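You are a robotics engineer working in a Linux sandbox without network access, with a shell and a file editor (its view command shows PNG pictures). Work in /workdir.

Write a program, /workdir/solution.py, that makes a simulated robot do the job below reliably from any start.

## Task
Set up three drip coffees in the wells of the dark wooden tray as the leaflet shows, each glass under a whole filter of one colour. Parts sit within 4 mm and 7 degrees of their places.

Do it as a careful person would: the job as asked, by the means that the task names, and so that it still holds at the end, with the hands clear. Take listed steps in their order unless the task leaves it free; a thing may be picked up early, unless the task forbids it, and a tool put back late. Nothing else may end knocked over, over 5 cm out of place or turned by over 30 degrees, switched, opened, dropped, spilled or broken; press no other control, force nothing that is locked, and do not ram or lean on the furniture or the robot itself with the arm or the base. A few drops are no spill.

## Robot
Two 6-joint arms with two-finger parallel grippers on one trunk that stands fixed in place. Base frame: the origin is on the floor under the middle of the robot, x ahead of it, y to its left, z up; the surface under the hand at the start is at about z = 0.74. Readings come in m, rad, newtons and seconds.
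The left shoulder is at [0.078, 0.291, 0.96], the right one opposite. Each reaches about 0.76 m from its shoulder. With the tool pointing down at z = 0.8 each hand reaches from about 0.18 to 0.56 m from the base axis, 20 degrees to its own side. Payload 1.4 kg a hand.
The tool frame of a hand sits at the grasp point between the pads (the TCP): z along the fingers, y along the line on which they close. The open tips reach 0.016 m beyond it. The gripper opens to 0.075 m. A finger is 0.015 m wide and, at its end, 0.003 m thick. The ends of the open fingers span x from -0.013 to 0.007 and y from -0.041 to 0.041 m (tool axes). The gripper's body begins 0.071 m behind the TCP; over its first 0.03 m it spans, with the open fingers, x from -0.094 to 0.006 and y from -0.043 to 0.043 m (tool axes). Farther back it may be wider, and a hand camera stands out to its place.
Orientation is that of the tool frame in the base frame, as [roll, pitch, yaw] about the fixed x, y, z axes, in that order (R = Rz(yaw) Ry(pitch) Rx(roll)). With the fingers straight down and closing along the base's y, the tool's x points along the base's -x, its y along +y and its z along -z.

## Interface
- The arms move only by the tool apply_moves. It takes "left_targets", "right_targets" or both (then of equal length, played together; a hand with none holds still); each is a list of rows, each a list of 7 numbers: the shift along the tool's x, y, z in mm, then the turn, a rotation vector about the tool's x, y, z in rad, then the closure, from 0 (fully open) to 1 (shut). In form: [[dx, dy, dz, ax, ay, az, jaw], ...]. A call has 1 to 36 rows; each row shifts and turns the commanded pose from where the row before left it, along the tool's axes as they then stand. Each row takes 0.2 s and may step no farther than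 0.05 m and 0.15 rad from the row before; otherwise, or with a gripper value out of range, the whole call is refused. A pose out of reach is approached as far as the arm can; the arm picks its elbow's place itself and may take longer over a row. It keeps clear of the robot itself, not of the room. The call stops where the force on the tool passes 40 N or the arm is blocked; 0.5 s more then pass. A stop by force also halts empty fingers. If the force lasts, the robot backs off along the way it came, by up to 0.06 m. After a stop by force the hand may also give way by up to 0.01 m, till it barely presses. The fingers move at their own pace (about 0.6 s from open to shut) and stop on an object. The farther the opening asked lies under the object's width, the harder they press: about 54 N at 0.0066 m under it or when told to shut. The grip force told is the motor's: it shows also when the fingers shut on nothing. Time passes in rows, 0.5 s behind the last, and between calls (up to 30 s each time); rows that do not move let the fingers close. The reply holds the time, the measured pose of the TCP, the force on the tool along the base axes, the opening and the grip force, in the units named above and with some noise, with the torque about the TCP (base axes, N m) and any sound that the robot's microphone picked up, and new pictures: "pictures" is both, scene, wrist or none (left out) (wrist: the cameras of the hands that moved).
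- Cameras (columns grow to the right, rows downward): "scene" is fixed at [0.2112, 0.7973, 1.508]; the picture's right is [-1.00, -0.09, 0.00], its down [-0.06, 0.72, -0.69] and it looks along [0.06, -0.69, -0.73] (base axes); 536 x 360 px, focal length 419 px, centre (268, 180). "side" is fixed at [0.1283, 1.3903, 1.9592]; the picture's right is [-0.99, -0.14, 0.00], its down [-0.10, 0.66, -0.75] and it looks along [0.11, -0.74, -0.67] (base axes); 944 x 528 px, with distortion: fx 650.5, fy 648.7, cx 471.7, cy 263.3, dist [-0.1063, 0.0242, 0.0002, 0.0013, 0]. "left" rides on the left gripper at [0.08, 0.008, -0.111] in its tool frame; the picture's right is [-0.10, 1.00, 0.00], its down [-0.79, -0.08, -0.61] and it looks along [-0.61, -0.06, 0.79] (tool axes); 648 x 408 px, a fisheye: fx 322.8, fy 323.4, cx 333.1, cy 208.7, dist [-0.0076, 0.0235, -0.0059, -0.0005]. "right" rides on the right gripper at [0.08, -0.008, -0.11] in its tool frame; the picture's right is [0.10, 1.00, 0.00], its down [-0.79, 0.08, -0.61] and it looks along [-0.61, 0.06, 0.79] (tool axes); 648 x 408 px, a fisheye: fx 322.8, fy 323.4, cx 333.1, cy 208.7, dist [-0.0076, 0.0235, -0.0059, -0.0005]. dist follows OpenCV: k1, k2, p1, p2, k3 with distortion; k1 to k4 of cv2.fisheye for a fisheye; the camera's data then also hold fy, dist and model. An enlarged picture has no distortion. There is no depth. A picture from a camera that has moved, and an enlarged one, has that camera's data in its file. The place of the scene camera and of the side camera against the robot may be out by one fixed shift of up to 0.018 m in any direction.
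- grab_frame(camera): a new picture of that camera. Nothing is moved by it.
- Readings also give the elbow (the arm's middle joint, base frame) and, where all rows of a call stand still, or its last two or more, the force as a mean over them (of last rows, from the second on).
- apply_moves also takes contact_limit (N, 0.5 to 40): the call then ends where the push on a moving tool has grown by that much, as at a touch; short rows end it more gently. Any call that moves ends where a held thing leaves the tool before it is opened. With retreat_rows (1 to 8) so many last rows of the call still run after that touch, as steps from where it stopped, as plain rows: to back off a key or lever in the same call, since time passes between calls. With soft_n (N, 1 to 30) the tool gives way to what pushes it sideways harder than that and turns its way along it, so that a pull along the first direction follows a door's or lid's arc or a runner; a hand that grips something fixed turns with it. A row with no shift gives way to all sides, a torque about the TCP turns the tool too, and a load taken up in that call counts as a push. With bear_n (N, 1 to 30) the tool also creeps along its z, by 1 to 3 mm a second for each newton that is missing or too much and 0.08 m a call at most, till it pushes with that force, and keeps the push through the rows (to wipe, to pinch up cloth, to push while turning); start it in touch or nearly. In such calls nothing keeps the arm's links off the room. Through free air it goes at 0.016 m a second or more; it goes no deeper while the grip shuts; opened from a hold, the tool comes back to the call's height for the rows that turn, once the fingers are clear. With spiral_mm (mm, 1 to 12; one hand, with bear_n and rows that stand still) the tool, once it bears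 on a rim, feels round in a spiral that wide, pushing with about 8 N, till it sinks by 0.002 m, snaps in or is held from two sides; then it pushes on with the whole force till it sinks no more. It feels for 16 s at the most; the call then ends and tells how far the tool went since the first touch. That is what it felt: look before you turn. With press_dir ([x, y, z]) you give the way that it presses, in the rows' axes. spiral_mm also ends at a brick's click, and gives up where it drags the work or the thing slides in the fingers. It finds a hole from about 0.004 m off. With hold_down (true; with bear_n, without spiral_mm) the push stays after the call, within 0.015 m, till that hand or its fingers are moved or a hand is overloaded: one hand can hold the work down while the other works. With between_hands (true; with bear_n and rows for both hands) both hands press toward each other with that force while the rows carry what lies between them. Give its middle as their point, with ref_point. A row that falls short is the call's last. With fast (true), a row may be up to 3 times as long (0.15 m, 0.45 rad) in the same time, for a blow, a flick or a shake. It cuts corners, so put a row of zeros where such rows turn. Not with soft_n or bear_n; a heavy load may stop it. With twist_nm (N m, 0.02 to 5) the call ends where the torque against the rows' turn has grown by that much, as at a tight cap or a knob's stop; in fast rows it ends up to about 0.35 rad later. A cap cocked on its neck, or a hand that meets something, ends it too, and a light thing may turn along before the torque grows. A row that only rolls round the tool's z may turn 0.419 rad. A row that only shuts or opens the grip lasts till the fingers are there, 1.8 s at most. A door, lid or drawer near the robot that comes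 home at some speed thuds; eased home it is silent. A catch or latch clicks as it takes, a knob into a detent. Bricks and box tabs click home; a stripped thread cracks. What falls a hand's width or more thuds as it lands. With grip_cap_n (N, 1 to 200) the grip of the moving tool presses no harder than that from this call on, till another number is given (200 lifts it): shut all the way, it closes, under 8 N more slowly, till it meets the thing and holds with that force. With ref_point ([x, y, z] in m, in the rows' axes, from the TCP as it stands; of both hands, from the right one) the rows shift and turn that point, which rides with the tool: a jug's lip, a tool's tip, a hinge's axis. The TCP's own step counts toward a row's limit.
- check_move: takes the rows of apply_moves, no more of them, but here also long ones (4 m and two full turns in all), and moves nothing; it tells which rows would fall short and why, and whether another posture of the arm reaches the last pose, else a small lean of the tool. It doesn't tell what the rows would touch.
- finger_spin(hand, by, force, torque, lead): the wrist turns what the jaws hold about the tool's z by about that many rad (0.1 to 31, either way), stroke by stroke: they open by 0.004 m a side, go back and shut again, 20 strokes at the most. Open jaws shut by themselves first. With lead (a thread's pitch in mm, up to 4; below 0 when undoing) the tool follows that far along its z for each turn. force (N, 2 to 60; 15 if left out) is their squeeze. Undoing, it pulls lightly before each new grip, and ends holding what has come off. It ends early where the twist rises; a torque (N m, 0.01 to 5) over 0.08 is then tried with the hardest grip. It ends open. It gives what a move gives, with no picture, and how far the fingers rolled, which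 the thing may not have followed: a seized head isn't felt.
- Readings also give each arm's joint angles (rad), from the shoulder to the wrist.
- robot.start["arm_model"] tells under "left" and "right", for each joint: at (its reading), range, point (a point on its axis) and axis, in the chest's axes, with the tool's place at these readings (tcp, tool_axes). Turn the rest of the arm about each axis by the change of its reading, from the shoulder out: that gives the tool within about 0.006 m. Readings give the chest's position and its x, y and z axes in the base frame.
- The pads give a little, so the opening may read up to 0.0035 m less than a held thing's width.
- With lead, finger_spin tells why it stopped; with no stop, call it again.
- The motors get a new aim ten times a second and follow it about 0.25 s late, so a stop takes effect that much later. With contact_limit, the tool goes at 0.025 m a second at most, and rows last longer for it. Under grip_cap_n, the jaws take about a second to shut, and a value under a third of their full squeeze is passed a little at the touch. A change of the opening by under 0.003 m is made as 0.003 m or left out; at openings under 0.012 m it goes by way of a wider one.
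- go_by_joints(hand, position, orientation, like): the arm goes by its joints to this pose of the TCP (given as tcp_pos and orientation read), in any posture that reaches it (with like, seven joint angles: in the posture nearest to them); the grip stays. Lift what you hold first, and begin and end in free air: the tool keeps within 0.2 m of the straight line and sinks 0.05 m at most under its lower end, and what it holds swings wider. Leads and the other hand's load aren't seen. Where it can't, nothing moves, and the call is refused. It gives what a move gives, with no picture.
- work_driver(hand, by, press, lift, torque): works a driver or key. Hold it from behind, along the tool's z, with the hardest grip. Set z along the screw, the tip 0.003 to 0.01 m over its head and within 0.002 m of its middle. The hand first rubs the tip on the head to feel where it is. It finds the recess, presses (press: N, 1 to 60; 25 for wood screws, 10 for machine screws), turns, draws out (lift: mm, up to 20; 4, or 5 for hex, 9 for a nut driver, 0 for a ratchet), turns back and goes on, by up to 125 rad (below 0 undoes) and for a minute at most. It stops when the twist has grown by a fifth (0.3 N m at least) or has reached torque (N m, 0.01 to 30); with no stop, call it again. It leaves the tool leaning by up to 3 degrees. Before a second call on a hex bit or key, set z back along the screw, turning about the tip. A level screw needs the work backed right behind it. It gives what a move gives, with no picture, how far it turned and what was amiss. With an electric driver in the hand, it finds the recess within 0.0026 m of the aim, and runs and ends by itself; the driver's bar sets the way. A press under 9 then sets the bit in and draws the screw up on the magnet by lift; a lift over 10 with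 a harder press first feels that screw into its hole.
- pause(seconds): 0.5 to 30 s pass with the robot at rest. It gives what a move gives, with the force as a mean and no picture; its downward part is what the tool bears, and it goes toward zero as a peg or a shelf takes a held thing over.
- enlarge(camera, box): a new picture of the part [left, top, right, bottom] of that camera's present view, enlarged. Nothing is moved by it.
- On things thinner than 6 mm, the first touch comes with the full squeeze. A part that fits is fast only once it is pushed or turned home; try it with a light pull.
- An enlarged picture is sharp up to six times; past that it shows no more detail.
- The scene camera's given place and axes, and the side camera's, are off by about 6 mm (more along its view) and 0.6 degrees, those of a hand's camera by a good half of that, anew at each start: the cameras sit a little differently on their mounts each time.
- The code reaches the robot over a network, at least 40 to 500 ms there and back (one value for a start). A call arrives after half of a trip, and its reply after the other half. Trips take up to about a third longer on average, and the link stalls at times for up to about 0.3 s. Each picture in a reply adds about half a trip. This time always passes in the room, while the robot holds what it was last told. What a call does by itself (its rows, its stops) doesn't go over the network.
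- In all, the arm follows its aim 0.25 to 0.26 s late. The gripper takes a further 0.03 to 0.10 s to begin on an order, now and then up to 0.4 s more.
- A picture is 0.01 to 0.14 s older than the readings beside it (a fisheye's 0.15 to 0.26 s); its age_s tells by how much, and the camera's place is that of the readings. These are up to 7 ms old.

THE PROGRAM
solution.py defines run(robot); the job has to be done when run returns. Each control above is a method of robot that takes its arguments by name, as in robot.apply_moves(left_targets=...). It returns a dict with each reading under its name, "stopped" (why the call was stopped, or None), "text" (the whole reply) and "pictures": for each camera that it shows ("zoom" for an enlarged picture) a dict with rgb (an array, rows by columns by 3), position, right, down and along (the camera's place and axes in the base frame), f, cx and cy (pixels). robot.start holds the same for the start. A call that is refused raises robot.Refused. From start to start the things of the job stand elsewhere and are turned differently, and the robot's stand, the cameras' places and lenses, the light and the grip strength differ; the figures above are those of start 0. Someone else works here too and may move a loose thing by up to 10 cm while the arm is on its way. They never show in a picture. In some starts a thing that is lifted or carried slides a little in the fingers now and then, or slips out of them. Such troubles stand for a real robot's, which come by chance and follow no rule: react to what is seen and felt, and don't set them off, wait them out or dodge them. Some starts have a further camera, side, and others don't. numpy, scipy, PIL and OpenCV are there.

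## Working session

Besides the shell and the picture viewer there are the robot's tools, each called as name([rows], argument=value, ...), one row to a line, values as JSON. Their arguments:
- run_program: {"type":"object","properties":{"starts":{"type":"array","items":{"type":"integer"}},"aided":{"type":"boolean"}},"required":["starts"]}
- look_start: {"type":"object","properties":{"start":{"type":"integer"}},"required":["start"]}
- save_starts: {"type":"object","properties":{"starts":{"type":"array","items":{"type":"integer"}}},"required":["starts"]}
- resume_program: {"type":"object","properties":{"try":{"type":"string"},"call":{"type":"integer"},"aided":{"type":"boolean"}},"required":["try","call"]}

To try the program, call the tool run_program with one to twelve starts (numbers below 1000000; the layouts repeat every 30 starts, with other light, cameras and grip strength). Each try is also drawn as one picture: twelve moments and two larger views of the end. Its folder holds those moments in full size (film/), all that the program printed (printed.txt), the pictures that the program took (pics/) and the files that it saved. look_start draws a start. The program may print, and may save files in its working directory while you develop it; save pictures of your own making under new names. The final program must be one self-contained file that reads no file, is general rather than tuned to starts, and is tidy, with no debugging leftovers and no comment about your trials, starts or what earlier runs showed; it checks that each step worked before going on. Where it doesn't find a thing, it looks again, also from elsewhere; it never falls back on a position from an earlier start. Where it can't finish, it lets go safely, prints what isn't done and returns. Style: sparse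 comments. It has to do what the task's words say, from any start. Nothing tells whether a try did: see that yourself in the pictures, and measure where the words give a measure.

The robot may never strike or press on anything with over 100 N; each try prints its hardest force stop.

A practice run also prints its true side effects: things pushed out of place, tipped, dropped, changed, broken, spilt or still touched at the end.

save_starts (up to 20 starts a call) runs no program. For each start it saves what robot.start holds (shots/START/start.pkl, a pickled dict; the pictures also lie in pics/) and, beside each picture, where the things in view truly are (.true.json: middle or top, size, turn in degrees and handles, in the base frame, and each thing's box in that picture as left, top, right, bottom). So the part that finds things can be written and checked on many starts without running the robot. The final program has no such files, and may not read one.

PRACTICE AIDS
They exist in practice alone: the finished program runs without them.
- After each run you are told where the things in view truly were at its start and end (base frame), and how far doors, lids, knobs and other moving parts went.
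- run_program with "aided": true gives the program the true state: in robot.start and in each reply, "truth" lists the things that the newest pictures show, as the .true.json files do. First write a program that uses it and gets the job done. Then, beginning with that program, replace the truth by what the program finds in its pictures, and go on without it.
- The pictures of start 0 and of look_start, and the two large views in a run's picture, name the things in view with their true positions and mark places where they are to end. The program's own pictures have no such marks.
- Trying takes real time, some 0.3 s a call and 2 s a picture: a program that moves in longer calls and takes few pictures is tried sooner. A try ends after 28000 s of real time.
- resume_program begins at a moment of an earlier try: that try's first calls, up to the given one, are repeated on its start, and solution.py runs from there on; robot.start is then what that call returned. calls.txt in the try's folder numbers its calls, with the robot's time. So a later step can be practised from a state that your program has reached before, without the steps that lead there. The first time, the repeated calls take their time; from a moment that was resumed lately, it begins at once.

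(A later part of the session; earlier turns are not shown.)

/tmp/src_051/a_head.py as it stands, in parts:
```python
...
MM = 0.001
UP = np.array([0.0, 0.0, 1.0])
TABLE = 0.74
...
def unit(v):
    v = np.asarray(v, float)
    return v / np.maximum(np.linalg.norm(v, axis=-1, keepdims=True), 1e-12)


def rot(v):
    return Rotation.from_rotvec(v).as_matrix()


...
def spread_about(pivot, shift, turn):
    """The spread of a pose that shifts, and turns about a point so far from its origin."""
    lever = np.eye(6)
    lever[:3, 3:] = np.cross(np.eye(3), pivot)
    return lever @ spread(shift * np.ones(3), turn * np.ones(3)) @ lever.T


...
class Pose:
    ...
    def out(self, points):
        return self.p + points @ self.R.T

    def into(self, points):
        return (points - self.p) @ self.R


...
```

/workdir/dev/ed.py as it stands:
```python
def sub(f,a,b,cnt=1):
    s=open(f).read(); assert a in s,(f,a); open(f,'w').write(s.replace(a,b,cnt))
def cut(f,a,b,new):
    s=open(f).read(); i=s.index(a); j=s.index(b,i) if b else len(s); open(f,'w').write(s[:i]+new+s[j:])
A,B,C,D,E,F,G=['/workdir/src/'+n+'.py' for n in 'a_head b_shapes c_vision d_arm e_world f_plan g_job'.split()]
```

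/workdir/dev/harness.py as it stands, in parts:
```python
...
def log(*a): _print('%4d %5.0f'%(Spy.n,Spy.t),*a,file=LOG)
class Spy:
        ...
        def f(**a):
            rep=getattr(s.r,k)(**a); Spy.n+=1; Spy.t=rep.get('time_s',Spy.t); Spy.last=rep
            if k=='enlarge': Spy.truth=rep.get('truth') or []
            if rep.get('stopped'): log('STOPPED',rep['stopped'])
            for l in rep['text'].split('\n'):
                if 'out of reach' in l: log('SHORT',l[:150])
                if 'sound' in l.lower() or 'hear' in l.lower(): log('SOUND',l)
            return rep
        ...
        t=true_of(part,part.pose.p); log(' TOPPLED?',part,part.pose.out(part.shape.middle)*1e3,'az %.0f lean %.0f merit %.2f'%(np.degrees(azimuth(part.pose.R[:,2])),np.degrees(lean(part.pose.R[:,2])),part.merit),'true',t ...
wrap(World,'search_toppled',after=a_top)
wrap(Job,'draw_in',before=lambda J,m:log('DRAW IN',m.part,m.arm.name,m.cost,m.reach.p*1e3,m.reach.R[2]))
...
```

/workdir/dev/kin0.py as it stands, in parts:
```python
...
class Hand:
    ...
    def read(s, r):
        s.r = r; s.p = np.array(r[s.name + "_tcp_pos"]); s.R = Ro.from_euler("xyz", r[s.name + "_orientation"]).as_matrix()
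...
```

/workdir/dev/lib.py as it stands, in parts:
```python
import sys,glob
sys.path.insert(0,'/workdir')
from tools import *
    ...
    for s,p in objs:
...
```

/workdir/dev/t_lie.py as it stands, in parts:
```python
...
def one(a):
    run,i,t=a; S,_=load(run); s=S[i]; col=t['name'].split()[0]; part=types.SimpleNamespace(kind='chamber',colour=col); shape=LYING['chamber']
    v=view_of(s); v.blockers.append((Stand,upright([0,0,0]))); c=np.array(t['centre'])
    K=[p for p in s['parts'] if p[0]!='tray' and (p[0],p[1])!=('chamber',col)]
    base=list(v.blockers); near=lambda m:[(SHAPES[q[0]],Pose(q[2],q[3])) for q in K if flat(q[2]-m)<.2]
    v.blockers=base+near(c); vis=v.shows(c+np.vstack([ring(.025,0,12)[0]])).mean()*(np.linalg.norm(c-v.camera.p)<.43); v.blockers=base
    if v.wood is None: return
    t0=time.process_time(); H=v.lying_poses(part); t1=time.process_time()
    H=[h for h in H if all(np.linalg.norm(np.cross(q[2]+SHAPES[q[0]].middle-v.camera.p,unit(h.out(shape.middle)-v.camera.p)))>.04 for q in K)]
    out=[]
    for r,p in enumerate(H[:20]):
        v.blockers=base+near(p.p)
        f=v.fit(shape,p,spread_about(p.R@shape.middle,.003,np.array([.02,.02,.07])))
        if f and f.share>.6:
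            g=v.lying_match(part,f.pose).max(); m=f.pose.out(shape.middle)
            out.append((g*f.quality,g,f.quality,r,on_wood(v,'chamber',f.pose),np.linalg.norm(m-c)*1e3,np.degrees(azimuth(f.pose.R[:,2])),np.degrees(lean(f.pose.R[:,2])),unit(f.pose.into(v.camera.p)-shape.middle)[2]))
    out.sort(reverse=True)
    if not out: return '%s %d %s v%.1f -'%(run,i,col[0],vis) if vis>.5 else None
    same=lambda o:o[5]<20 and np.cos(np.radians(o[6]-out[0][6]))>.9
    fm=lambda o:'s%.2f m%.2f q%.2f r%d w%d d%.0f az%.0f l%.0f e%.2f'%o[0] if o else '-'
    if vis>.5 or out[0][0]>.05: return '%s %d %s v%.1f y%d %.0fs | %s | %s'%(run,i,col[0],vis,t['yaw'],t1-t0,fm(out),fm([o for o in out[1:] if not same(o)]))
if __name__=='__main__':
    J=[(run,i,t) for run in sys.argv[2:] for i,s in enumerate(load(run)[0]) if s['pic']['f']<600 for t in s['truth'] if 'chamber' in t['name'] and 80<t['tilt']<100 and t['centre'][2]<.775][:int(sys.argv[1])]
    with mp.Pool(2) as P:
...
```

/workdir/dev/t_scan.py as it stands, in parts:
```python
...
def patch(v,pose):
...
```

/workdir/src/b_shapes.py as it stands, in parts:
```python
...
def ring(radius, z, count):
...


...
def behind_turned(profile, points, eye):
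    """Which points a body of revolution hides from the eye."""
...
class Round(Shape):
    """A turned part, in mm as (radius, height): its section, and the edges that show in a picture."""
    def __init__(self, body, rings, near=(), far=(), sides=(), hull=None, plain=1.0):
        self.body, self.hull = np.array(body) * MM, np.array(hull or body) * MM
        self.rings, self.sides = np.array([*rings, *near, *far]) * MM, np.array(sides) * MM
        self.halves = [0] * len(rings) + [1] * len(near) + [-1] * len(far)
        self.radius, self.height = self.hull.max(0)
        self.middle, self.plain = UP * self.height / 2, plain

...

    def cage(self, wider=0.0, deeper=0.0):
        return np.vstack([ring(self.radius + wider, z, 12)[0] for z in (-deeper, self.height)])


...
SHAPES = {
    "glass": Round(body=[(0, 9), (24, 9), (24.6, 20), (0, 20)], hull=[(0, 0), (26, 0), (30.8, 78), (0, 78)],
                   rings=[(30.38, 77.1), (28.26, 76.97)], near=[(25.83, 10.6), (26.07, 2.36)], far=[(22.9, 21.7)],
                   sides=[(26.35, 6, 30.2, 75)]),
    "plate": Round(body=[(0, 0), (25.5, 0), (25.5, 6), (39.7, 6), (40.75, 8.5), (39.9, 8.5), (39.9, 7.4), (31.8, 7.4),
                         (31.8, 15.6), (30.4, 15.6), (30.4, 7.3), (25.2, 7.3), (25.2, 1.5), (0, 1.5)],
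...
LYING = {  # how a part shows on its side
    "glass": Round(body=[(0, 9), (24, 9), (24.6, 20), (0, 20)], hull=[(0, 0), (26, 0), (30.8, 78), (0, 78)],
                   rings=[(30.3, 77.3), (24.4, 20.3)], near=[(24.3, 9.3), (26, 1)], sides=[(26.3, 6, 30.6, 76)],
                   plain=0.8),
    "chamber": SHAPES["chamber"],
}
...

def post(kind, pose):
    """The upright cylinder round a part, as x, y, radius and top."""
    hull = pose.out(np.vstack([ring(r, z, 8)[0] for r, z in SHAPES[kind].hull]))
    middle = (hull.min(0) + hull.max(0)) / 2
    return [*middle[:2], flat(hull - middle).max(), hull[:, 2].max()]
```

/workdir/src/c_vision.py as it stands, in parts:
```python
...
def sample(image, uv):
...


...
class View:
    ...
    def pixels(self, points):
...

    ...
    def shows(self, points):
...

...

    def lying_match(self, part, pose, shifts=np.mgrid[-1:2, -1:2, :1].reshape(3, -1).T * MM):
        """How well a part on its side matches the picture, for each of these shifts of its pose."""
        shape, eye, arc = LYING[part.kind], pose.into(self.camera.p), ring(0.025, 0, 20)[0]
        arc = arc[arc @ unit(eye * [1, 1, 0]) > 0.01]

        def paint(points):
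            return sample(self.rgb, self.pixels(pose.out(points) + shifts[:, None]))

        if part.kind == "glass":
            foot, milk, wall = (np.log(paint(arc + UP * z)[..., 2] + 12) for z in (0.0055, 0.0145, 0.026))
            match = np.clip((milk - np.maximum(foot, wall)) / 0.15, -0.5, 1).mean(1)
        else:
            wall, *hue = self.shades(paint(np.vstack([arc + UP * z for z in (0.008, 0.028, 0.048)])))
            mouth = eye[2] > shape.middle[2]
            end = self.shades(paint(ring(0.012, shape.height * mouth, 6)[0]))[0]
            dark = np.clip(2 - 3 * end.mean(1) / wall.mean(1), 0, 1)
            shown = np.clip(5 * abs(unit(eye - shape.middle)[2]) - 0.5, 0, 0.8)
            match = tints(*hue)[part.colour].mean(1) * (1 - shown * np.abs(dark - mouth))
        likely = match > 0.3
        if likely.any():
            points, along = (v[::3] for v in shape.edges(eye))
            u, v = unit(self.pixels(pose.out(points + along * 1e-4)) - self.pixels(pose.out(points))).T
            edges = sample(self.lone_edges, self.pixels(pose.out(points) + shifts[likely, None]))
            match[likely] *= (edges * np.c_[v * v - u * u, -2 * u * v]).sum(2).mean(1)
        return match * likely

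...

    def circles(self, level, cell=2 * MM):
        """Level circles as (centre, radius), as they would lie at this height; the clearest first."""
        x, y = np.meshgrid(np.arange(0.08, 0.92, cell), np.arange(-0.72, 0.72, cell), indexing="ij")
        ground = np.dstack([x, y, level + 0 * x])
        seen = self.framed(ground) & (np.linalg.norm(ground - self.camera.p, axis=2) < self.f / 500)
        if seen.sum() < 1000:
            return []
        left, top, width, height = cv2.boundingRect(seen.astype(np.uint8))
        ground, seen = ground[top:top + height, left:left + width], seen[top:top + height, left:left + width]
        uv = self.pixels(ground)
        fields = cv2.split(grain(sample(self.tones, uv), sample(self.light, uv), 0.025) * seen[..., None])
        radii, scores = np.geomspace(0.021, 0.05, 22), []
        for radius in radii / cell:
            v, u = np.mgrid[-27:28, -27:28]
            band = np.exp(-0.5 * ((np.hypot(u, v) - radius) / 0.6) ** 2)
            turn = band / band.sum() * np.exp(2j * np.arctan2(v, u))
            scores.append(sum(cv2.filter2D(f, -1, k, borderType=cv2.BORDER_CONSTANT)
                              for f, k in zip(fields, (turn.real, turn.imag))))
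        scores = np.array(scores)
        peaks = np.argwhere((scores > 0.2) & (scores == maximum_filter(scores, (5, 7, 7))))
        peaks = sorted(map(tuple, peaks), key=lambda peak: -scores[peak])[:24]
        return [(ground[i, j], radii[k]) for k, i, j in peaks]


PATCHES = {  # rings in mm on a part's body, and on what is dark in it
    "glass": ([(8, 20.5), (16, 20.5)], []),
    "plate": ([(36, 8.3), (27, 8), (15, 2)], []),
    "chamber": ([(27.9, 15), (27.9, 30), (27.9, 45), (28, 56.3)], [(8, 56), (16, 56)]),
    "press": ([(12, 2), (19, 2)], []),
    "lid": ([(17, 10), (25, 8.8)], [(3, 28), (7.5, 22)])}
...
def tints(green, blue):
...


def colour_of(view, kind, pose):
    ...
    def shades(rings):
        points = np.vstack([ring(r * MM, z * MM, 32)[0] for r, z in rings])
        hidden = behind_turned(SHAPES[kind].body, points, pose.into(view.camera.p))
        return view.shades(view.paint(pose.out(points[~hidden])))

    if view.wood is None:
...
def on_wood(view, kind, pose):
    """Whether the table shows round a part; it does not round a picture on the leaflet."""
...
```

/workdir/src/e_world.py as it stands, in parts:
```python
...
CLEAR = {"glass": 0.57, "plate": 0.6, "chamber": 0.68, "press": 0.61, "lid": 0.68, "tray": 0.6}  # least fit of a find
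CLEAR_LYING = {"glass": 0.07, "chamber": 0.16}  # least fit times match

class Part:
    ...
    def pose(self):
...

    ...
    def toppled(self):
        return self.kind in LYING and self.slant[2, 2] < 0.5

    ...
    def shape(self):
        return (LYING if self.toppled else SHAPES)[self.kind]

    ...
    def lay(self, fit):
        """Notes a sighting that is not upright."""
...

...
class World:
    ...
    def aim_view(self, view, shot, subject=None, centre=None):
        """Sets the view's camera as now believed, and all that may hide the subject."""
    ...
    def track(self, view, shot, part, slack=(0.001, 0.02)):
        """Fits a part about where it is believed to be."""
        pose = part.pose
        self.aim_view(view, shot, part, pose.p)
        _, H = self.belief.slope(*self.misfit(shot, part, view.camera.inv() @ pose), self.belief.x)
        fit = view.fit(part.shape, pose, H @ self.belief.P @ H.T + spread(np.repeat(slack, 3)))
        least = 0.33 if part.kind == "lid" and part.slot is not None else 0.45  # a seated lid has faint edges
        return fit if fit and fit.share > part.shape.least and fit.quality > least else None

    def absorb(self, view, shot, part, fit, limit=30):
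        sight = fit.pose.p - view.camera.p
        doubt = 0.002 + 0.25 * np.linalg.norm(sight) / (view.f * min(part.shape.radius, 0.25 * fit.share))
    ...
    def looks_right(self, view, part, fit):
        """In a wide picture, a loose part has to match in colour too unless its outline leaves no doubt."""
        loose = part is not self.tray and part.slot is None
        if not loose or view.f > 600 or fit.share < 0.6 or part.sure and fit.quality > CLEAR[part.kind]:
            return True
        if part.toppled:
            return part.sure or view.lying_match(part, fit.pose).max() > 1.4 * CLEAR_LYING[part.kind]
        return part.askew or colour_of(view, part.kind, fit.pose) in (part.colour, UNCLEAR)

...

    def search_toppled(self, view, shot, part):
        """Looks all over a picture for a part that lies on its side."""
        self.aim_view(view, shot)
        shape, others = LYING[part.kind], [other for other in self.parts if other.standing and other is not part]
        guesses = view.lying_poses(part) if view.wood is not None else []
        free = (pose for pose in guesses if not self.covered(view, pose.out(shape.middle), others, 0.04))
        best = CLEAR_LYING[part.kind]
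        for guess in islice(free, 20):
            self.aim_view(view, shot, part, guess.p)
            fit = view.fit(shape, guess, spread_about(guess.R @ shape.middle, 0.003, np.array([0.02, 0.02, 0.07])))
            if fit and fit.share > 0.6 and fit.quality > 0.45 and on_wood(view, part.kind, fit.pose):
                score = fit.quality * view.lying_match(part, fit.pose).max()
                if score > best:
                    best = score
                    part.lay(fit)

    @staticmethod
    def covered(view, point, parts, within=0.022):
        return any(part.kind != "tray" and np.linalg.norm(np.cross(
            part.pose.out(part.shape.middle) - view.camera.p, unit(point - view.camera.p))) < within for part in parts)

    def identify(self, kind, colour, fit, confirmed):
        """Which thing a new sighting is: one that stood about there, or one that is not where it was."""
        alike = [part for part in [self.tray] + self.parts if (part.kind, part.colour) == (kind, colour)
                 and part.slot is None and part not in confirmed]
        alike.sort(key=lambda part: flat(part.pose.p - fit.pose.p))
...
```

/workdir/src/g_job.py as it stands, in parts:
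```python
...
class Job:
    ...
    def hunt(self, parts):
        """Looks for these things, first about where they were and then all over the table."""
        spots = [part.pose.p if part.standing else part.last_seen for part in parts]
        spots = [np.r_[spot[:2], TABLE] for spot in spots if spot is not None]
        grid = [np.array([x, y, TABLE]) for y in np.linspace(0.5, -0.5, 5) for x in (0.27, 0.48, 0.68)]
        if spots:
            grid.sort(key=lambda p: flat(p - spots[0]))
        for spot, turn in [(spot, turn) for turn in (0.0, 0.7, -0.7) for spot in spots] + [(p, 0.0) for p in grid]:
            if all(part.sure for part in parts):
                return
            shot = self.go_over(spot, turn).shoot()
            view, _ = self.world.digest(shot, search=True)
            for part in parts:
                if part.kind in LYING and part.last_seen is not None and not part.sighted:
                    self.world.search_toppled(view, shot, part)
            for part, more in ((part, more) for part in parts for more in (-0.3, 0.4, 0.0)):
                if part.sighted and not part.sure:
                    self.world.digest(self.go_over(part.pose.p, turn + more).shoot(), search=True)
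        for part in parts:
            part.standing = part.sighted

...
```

```bash
cd /workdir/dev && cat > m_tmp.py <<'E'
from ed import *
cut(B,'LYING = {','\n\ndef post','''FALLEN = {  # how a part shows where it has fallen
    "glass": Round(body=SHAPES["glass"].body / MM, hull=SHAPES["glass"].hull / MM, plain=0.8,
                   rings=[(30.3, 77.3), (24.4, 20.3)], near=[(24.3, 9.3), (26, 1)], sides=[(26.3, 6, 30.6, 76)]),
    "plate": SHAPES["plate"],
    "chamber": Round(body=SHAPES["chamber"].body / MM, rings=[(26.67, 56.11), (29.54, 56.16), (29.5, 53.5), (26.5, 0)],
                     sides=[(27.76, 5, 27.76, 52)]),
}
RESTS = {"glass": [(1.51, 0.029)], "chamber": [(1.53, 0.029)],
         "plate": [(0.17, 0.012), (0.35, 0.016), (0.55, 0.023)]}  # its lean there, and the height of its middle
''')
sub(B,'np.array(hull or body) * MM','np.array(body if hull is None else hull) * MM')
sub(B,'''    def cage(self, wider''','''    def patch(self, rings, eye):
        """Points on these rings that the part itself does not hide."""
        points = np.vstack([ring(r * MM, z * MM, 32)[0] for r, z in rings])
        return points[~behind_turned(self.body, points, eye)]

    def cage(self, wider''')
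cut(C,'    def lying_match(','    def circles','''    def fallen_match(self, part, pose, shifts=np.mgrid[-1:2, -1:2, :1].reshape(3, -1).T * MM):
        """How well a fallen part matches the picture in colour and edges, for each of these shifts of its pose."""
        shape, eye = FALLEN[part.kind], pose.into(self.camera.p)

        def paint(points):
            return sample(self.rgb, self.pixels(pose.out(points) + shifts[:, None]))

        if part.kind == "glass":
            arc = ring(0.025, 0, 20)[0]
            arc = arc[arc @ unit(eye * [1, 1, 0]) > 0.01]
            foot, milk, wall = (np.log(paint(arc + UP * z)[..., 2] + 12) for z in (0.0055, 0.0145, 0.026))
            match = np.clip((milk - np.maximum(foot, wall)) / 0.15, -0.5, 1).mean(1)
        else:
            shades = self.shades(paint(shape.patch(PATCHES[part.kind][0], eye)[::3]))
            match = tints(*shades[1:])[part.colour].mean(1) ** 2
        likely = match > 0.3
        if likely.any():
            points, along = (v[::3] for v in shape.edges(eye))
            u, v = unit(self.pixels(pose.out(points + along * 1e-4)) - self.pixels(pose.out(points))).T
            edges = sample(self.lone_edges, self.pixels(pose.out(points) + shifts[likely, None]))
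            match[likely] *= (edges * np.c_[v * v - u * u, -2 * u * v]).sum(2).mean(1)
        return match * likely

    def fallen_poses(self, part, cell=0.05):
        """Poses at which a fallen part on the table would match the picture; the clearest first."""
        shifts = np.mgrid[-0.5:0.5:26j, -0.5:0.5:26j, 0:1].reshape(3, -1).T * cell
        found = []
        for slant, height in RESTS[part.kind]:
            spots = np.mgrid[0.2:0.8:cell, -0.65:0.66:cell, TABLE + height:1].reshape(3, -1).T
            for spot in spots[self.shows(spots) & (np.linalg.norm(spots - self.camera.p, axis=1) < 0.42)]:
                for R in rot(ring(1.0, 0.0, int(48.5 * np.sin(slant)))[1] * slant):
                    foot = spot - R @ FALLEN[part.kind].middle
                    match = self.fallen_match(part, Pose(foot, R), shifts)
                    found.append((match.max(), Pose(foot + shifts[match.argmax()], R)))
        return [pose for match, pose in sorted(found, key=lambda entry: -entry[0]) if match > 0]

    def reversed_fit(self, shape, pose):
        """The fit of a lying part with its ends swapped."""
        guess = pose @ Pose(2 * shape.middle, rot([np.pi, 0, 0]))
        return self.fit(shape, guess, spread_about(guess.R @ shape.middle, 0.003, 0.03))

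''')
sub(C,'''        points = np.vstack([ring(r * MM, z * MM, 32)[0] for r, z in rings])
        hidden = behind_turned(SHAPES[kind].body, points, pose.into(view.camera.p))
        return view.shades(view.paint(pose.out(points[~hidden])))
''','''        return view.shades(view.paint(pose.out(SHAPES[kind].patch(rings, pose.into(view.camera.p)))))
''')
sub(E,'''CLEAR_LYING = {"glass": 0.07, "chamber": 0.16}''','''CLEAR_FALLEN = {"glass": 0.07, "plate": 0.16, "chamber": 0.14}''')
sub(E,'''self.kind in LYING and''','''self.kind in FALLEN and''')
sub(E,'''(LYING if self.toppled''','''(FALLEN if self.toppled''')
sub(E,'''view.lying_match(part, fit.pose).max() > 1.4 * CLEAR_LYING[part.kind]''','''view.fallen_match(part, fit.pose).max() > 1.4 * CLEAR_FALLEN[part.kind]''')
sub(E,'''        least = 0.33 if part.kind == "lid" and part.slot is not None else 0.45  # a seated lid has faint edges
''','''        least = 0.33 if part.kind == "lid" and part.slot is not None else 0.45  # a seated lid has faint edges
        if fit and part.kind == "chamber" and part.toppled:
            other = view.reversed_fit(part.shape, fit.pose)
            least = max(least, other.quality) if other else least
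''')
cut(E,'    def search_toppled(','    @staticmethod\n    def covered','''    def search_fallen(self, view, shot, part):
        """Looks all over a picture for a part that lies on its side or leans on something."""
        self.aim_view(view, shot)
        shape, others = FALLEN[part.kind], [other for other in self.parts if other.standing and other is not part]
        guesses = view.fallen_poses(part) if view.wood is not None else []
        free = (pose for pose in guesses if not self.covered(view, pose.out(shape.middle), others, 0.04))
        doubt = np.array([0.06, 0.06, 0.02] if part.kind == "plate" else [0.02, 0.02, 0.07])
        best = CLEAR_FALLEN[part.kind]
        for guess in islice(free, 20):
            self.aim_view(view, shot, part, guess.p)
            fit = view.fit(shape, guess, spread_about(guess.R @ shape.middle, 0.003, doubt))
            if fit and part.kind == "chamber":
                fit = max(fit, view.reversed_fit(shape, fit.pose) or fit, key=lambda fit: fit.quality)
            if fit and fit.share > 0.6 and fit.quality > 0.45 and on_wood(view, part.kind, fit.pose):
                score = fit.quality * view.fallen_match(part, fit.pose).max()
                if score > best:
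                    best = score
                    part.lay(fit)

''')
sub(G,'''if part.kind in LYING and part.last_seen''','''if part.kind in FALLEN and part.last_seen''')
sub(G,'search_toppled','search_fallen')
sub('/workdir/dev/harness.py',"'search_toppled'","'search_fallen'")
s=open('t_lie.py').read()
s=s.replace("part=types.SimpleNamespace(kind='chamber',colour=col); shape=LYING['chamber']","kind=t['name'].split()[-1]; part=types.SimpleNamespace(kind=kind,colour=col); shape=FALLEN[kind]").replace("('chamber',col)","(kind,col)").replace('lying_poses','fallen_poses').replace('lying_match','fallen_match').replace("on_wood(v,'chamber'","on_wood(v,kind")
s=s.replace("np.array([.02,.02,.07])))","np.array([.06,.06,.02] if kind=='plate' else [.02,.02,.07])))\n        if f and kind=='chamber': f=max(f,v.reversed_fit(shape,f.pose) or f,key=lambda f:f.quality)")
s=s.replace("if 'chamber' in t['name'] and 80<t['tilt']<100 and t['centre'][2]<.775]","if sys.argv[2] in t['name'] and 8<t['tilt']<100 and t['centre'][2]<.775 and s['file']]").replace("sys.argv[2:]","sys.argv[3:]")
s=s.replace("if vis>.5 or out[0][0]>.05","if vis>.5 or out[0][0]>.08")
s=s.replace("'s%.2f m%.2f q%.2f r%d w%d d%.0f az%.0f l%.0f e%.2f'%o[0]","'s%.2f m%.2f q%.2f r%d w%d d%.0f az%.0f l%.0f'%o[0][:8]").replace("fm([o for o in out[1:] if not same(o)]))","fm([o for o in out[1:] if not same(o)])[:5])")
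open('t_lie.py','w').write(s)
E
python3 m_tmp.py; python3 t_lie.py 22 plate 052.1301; python3 t_lie.py 14 chamber 051.1299 052.1310
```

```text
052.1301 85 b v0.5 y-104 3s | s0.14 m0.19 q0.77 r4 w1 d1 az-76 l18 | s0.13
052.1301 87 b v1.0 y-104 4s | s0.31 m0.34 q0.90 r5 w1 d3 az-79 l20 | s0.20
052.1301 90 b v1.0 y-104 3s | s0.28 m0.34 q0.82 r4 w1 d2 az-77 l20 | s0.05
051.1299 100 g v1.0 y-25 3s | s0.07 m0.17 q0.42 r1 w1 d33 az-36 l87 | s0.06
051.1299 106 g v1.0 y-25 3s | s0.30 m0.38 q0.78 r11 w1 d9 az67 l88 | s0.08
051.1299 109 g v1.0 y-25 3s | s0.26 m0.36 q0.72 r4 w1 d10 az66 l88 | s0.12
051.1299 110 g v1.0 y-25 3s | s0.31 m0.40 q0.77 r3 w1 d8 az67 l88 | s0.09
```

```bash
cd /workdir && ls && wc -l src/*.py && cat build.sh && ls runs 2>/dev/null | tail -5; ls dev
```

```text
build.sh
dev
log.txt
pics
runs
shots
solution.py
src
start0
tools.py
v
  102 src/a_head.py
  182 src/b_shapes.py
  255 src/c_vision.py
  253 src/d_arm.py
  307 src/e_world.py
  277 src/f_plan.py
  434 src/g_job.py
 1810 total
#!/bin/sh
cd /workdir; cat src/*.py > solution.py
[ "$1" = dev ] && cat dev/harness.py >> solution.py
[ -n "$2" ] && cat dev/$2.py >> solution.py
python3 -c "import ast;ast.parse(open('solution.py').read())" && wc -l solution.py
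051_start1299
052_start1301
052_start1302
052_start1307
052_start1310
ba0.pkl
ba0.py
ba1.py
ba2.pkl
ba2.py
ba3.py
beam.py
beam2.py
bias.py
bias2.py
bias3.py
bias4.py
bias5.py
bird.py
brief.sh
cal1.pkl
cal1.py
cal2.py
cal3.py
chk.py
chk2.py
chk3.py
close.py
col.py
crop.py
crops.py
desc.py
drops.py
ed.py
edgecal.py
edgefit.py
endoff.py
endoff2.py
feat.pkl
feat.py
feat2.py
feat3.py
fin0.py
fin1.py
fing.pkl
gauge.pkl
gauge.py
harness.py
kin0.py
lib.py
lying.py
m_tmp.py
moved.py
nud.py
nud2.py
prof.py
push.py
push2.py
recal.py
rows.py
show.py
stair.py
t1.py
t_det.py
t_flip.py
t_lie.py
t_plan.py
t_reach.py
t_scan.py
t_survey.out
t_survey.py
t_top.py
t_tray.py
t_why.py
vis0.py
world_of.py
x_check.py
x_check2.py
x_desc.py
x_drag.py
x_lay.py
x_push.py
x_reach.py
x_resume.py
x_short.py
x_stair.py
x_topple.py
```

```bash
cd /workdir && cat src/a_head.py src/b_*.py
```

```text
"""Sets up three drip coffees: glasses into the tray's wells, then plates, chambers, presses and lids."""
from contextlib import suppress
from dataclasses import dataclass, replace
from functools import cached_property
from itertools import islice, permutations

import cv2
import numpy as np
from scipy.linalg import block_diag
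from scipy.ndimage import maximum_filter
from scipy.spatial import ConvexHull
from scipy.spatial.transform import Rotation

MM = 0.001
UP = np.array([0.0, 0.0, 1.0])
TABLE = 0.74
KINDS = ("glass", "plate", "chamber", "press", "lid")
COLOURS = ("red", "gold", "blue")  # as in the leaflet, from the robot's left to its right


def unit(v):
    v = np.asarray(v, float)
    return v / np.maximum(np.linalg.norm(v, axis=-1, keepdims=True), 1e-12)


def rot(v):
    return Rotation.from_rotvec(v).as_matrix()


def rotvec(R):
    return Rotation.from_matrix(R).as_rotvec()


def spread(*sigmas):
    return np.diag(np.square(np.hstack(sigmas)))


def spread_about(pivot, shift, turn):
    """The spread of a pose that shifts, and turns about a point so far from its origin."""
    lever = np.eye(6)
    lever[:3, 3:] = np.cross(np.eye(3), pivot)
    return lever @ spread(shift * np.ones(3), turn * np.ones(3)) @ lever.T


def flat(v):
    return np.linalg.norm(np.asarray(v)[..., :2], axis=-1)


def outside(*beyond):
    """The distance from a body, given how far a point lies beyond each of its faces."""
    return np.linalg.norm(np.maximum(beyond, 0), axis=0) + np.minimum(np.max(beyond, axis=0), 0)


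def lean(axis):
    return np.arctan2(flat(axis), axis[2])


def levelled(axis):
    """The least turn that stands this axis upright."""
    return rot(unit(np.cross(axis, UP)) * lean(axis))


def azimuth(v):
    return np.arctan2(v[..., 1], v[..., 0])


def tool_rot(heading, tilt):
    """Fingers down and leaning toward the heading; they close along a level line."""
    c, s, ct, st = np.broadcast_arrays(np.cos(heading), np.sin(heading), np.cos(tilt), np.sin(tilt))
    rows = [[-ct * c, -s, st * c], [-ct * s, c, st * s], [-st, 0 * s, -ct]]
    return np.stack([np.stack(row, -1) for row in rows], -2)


@dataclass
class Pose:
    p: np.ndarray
    R: np.ndarray

    def __matmul__(self, other):
        return Pose(self.p + self.R @ other.p, self.R @ other.R)

    def __sub__(self, other):
        return np.r_[self.p - other.p, rotvec(self.R @ other.R.T)]

    def inv(self):
        return Pose(-self.R.T @ self.p, self.R.T)

    def moved(self, step):
        return Pose(self.p + step[:3], rot(step[3:]) @ self.R)

    def raised(self, height):
        return Pose(self.p + UP * height, self.R)

    def out(self, points):
        return self.p + points @ self.R.T

    def into(self, points):
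        return (points - self.p) @ self.R


def upright(p, yaw=0.0):
    return Pose(np.array(p, float), rot(UP * yaw))


# ---------------------------------------------------------------- shapes

def ring(radius, z, count):
    a = np.linspace(0, 2 * np.pi, count, endpoint=False)
    return np.c_[radius * np.cos(a), radius * np.sin(a), z + 0 * a], np.c_[-np.sin(a), np.cos(a), 0 * a]


def line(a, b, step=2.5 * MM):
    count = int(np.linalg.norm(b - a) / step) + 1
    return a + np.outer((np.arange(count) + 0.5) / count, b - a), np.tile(unit(b - a), (count, 1))


def join(pieces):
    return tuple(np.vstack(column) for column in zip(*pieces))


def behind_turned(profile, points, eye):
    """Which points a body of revolution hides from the eye."""
    length = np.linalg.norm(eye - points, axis=1, keepdims=True)
    ray = (eye - points) / length
    r0, z0 = profile[:-1].T
    dr, dz = np.diff(profile, axis=0).T
    dz = np.where(np.abs(dz) < 1e-5, 1e-5, dz)
    at, rate = r0 + dr / dz * (points[:, 2:] - z0), dr / dz * ray[:, 2:]
    a = (ray[:, :2] ** 2).sum(1, keepdims=True) - rate ** 2
    b = (points[:, :2] * ray[:, :2]).sum(1, keepdims=True) - at * rate
    disc = b * b - a * ((points[:, :2] ** 2).sum(1, keepdims=True) - at ** 2)
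    hit = False
    for sign in (1, -1):
        t = (sign * np.sqrt(np.maximum(disc, 0)) - b) / a
        u = (points[:, 2:] + t * ray[:, 2:] - z0) / dz
        hit = hit | ((disc > 0) & (t > 0.25 * MM) & (t < length) & (u >= 0) & (u <= 1)).any(1)
    return hit


class Shape:
    least = 0.2  # the share of its outline that it takes to fit it
    plain = 1.0  # how plainly its edges show


class Round(Shape):
    """A turned part, in mm as (radius, height): its section, and the edges that show in a picture."""

    def __init__(self, body, rings, near=(), far=(), sides=(), hull=None, plain=1.0):
        self.body, self.hull = np.array(body) * MM, np.array(body if hull is None else hull) * MM
        self.rings, self.sides = np.array([*rings, *near, *far]) * MM, np.array(sides) * MM
        self.halves = [0] * len(rings) + [1] * len(near) + [-1] * len(far)
        self.radius, self.height = self.hull.max(0)
        self.middle, self.plain = UP * self.height / 2, plain

    def edges(self, eye):
        pieces = []
        for (r, z), half in zip(self.rings, self.halves):
            points, along = ring(r, z, max(16, int(r * 2400)))
            kept = half * (points[:, :2] * unit(eye - points)[:, :2]).sum(1) >= abs(half) * 0.1 * r
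            pieces.append((points[kept], along[kept]))
        for r0, z0, r1, z1 in self.sides:
            cosine = (r0 + (r1 - r0) / (z1 - z0) * (eye[2] - z0)) / max(flat(eye), 1e-6)
            for sign in (1, -1) if abs(cosine) < 0.95 else ():
                a = np.arctan2(eye[1], eye[0]) + sign * np.arccos(cosine)
                out = np.array([np.cos(a), np.sin(a), 0])
                pieces.append(line(out * r0 + UP * z0, out * r1 + UP * z1))
        points, along = join(pieces)
        shown = ~behind_turned(self.body, points, eye)
        return points[shown], along[shown]

    def hides(self, points, eye):
        return behind_turned(self.hull, points, eye)

    def patch(self, rings, eye):
        """Points on these rings that the part itself does not hide."""
        points = np.vstack([ring(r * MM, z * MM, 32)[0] for r, z in rings])
        return points[~behind_turned(self.body, points, eye)]

    def cage(self, wider=0.0, deeper=0.0):
        return np.vstack([ring(self.radius + wider, z, 12)[0] for z in (-deeper, self.height)])


class Tray(Shape):
    half = np.array([180, 55]) * MM
    height, floor, pitch, well, corner = np.array([18, 11, 115, 27.3, 12]) * MM
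    radius, least = 0.19, 0.08

    def edges(self, eye):
        circle, along = ring(1.0, 0.0, 64)
        top = UP * self.height
        pieces = [(circle * self.well + top + [k * self.pitch, 0, 0], along) for k in (-1, 0, 1)]
        (a, b), c = self.half, self.corner
        for sign in (1, -1):
            pieces.append(line(top + [c - a, sign * b, 0], top + [a - c, sign * b, 0], 5 * MM))
            pieces.append(line(top + [sign * a, c - b, 0], top + [sign * a, b - c, 0]))
        return join(pieces)

    def hides(self, points, eye):
        at = points + (eye - points) * ((self.height - points[:, 2:]) / (eye[2] - points[:, 2:]))
        in_well = np.hypot((at[:, 0] + self.pitch / 2) % self.pitch - self.pitch / 2, at[:, 1]) < self.well
        return (points[:, 2] < self.height) & (np.abs(at[:, :2]) < self.half).all(1) & ~in_well


class Stand:
    """The beam that carries the arms."""
    front, side, top = 0.165, 0.44, 0.865

    @classmethod
    def distance(cls, points):
        return outside(points[..., 0] - cls.front, np.abs(points[..., 1]) - cls.side, points[..., 2] - cls.top)

    @classmethod
    def hides(cls, points, eye):
        share = np.clip((cls.top - 0.001 - points[:, 2:]) / (eye[..., 2:] - points[:, 2:] + 1e-9), 0, 1)
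        return cls.distance(points + (eye - points) * share) < 0


class Fingers(Shape):
    """Both fingers in the tool frame; y is counted outward from the pad."""
    outer = np.array([(6.5, 0.6, 16), (6.5, 2.0, 16), (6.65, 2.9, 15), (6.8, 7.6, -11.6), (7.0, 22.25, -47)]) * MM
    inner = np.array([(6.0, 0.15, 16), (-4.15, 0.05, 15.75), (-16.75, 0.05, 2), (-45.45, 1.95, -30)]) * MM

    def __init__(self, opening):
        self.gap = np.array([0, opening / 2, 0])

    def edges(self, eye):
        pieces = []
        for side in (1, -1):
            faces_eye = self.gap[1] - side * eye[1] > 8 * MM
            for path in (self.outer, self.inner) if faces_eye else (self.outer,):
                path = (path + self.gap) * [1, side, 1]
                pieces += [line(a, b, 0.8 * MM) for a, b in zip(path, path[1:])]
        return join(pieces)

    def hides(self, points, eye):
        ray, margin = points - eye, 1.2 * MM
        t = (self.outer[0, 0] - eye[0]) / ray[:, 0]
        _, y, z = (eye + ray * t[:, None]).T
        out, crosses = np.abs(y) - self.gap[1], (t > 0) & (t < 1)
        thick = np.interp(z, np.array([-55, -11.6, 16]) * MM, np.array([26, 7.6, 2.9]) * MM)
        hit = crosses & ((z < -58 * MM) | (z < 16 * MM + margin) & (out > -margin) & (out < thick + margin))
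        for side in (1, -1):
            t = (side * (self.gap[1] - margin) - eye[1]) / (ray[:, 1] + 1e-9)
            x, _, z = (eye + ray * t[:, None]).T
            hit |= (t > 0) & (t < 1) & (z < 16 * MM + margin) & (x < 7 * MM) & (x > 0.87 * z - 20 * MM)
        return hit


SHAPES = {
    "glass": Round(body=[(0, 9), (24, 9), (24.6, 20), (0, 20)], hull=[(0, 0), (26, 0), (30.8, 78), (0, 78)],
                   rings=[(30.38, 77.1), (28.26, 76.97)], near=[(25.83, 10.6), (26.07, 2.36)], far=[(22.9, 21.7)],
                   sides=[(26.35, 6, 30.2, 75)]),
    "plate": Round(body=[(0, 0), (25.5, 0), (25.5, 6), (39.7, 6), (40.75, 8.5), (39.9, 8.5), (39.9, 7.4), (31.8, 7.4),
                         (31.8, 15.6), (30.4, 15.6), (30.4, 7.3), (25.2, 7.3), (25.2, 1.5), (0, 1.5)],
                   rings=[(40.9, 9.06)], near=[(39.72, 5.95), (31.88, 16.02)],
                   far=[(39.76, 9.22), (30.34, 16.02), (25.03, 8)]),
    "chamber": Round(body=[(0, 0), (26, 0), (27.5, 2.3), (27.5, 53.5), (29.45, 53.5), (29.45, 56), (26.7, 56),
                           (26.7, 22), (0, 22)],
                     rings=[(26.67, 56.11), (29.54, 56.16), (27.79, 2.13)], sides=[(27.76, 5, 27.76, 52)]),
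    "press": Round(body=[(0, 0), (24.3, 0.7), (24.4, 3.6), (23.6, 3.6), (23.6, 1.8), (2.8, 1.8), (2.8, 19), (5.7, 21),
                         (5.3, 32.6), (0, 32.6)],
                   rings=[(24.56, 3.72), (5.39, 32.75)], near=[(24.48, 0.62)], far=[(23.37, 4.45)],
                   sides=[(5.8, 22, 5.8, 31), (2.9, 5, 2.9, 18)]),
    "lid": Round(body=[(0, 0), (25, 0), (25, 6), (30.5, 6), (30.9, 7.2), (5, 12), (5, 15.5), (7.2, 17.5),
                       (7.1, 26.5), (5.8, 27.9), (0, 27.9)],
                 rings=[(31.07, 7.33), (6.0, 27.95)], near=[(30.9, 5.6)], sides=[(7.28, 18, 7.28, 26)]),
    "tray": Tray(),
}
FALLEN = {  # how a part shows where it has fallen
    "glass": Round(body=SHAPES["glass"].body / MM, hull=SHAPES["glass"].hull / MM, plain=0.8,
                   rings=[(30.3, 77.3), (24.4, 20.3)], near=[(24.3, 9.3), (26, 1)], sides=[(26.3, 6, 30.6, 76)]),
    "plate": SHAPES["plate"],
    "chamber": Round(body=SHAPES["chamber"].body / MM, rings=[(26.67, 56.11), (29.54, 56.16), (29.5, 53.5), (26.5, 0)],
                     sides=[(27.76, 5, 27.76, 52)]),
}
RESTS = {"glass": [(1.51, 0.029)], "chamber": [(1.53, 0.029)],
         "plate": [(0.17, 0.012), (0.35, 0.016), (0.55, 0.023)]}  # its lean there, and the height of its middle


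def post(kind, pose):
    """The upright cylinder round a part, as x, y, radius and top."""
    hull = pose.out(np.vstack([ring(r, z, 8)[0] for r, z in SHAPES[kind].hull]))
    middle = (hull.min(0) + hull.max(0)) / 2
    return [*middle[:2], flat(hull - middle).max(), hull[:, 2].max()]
```

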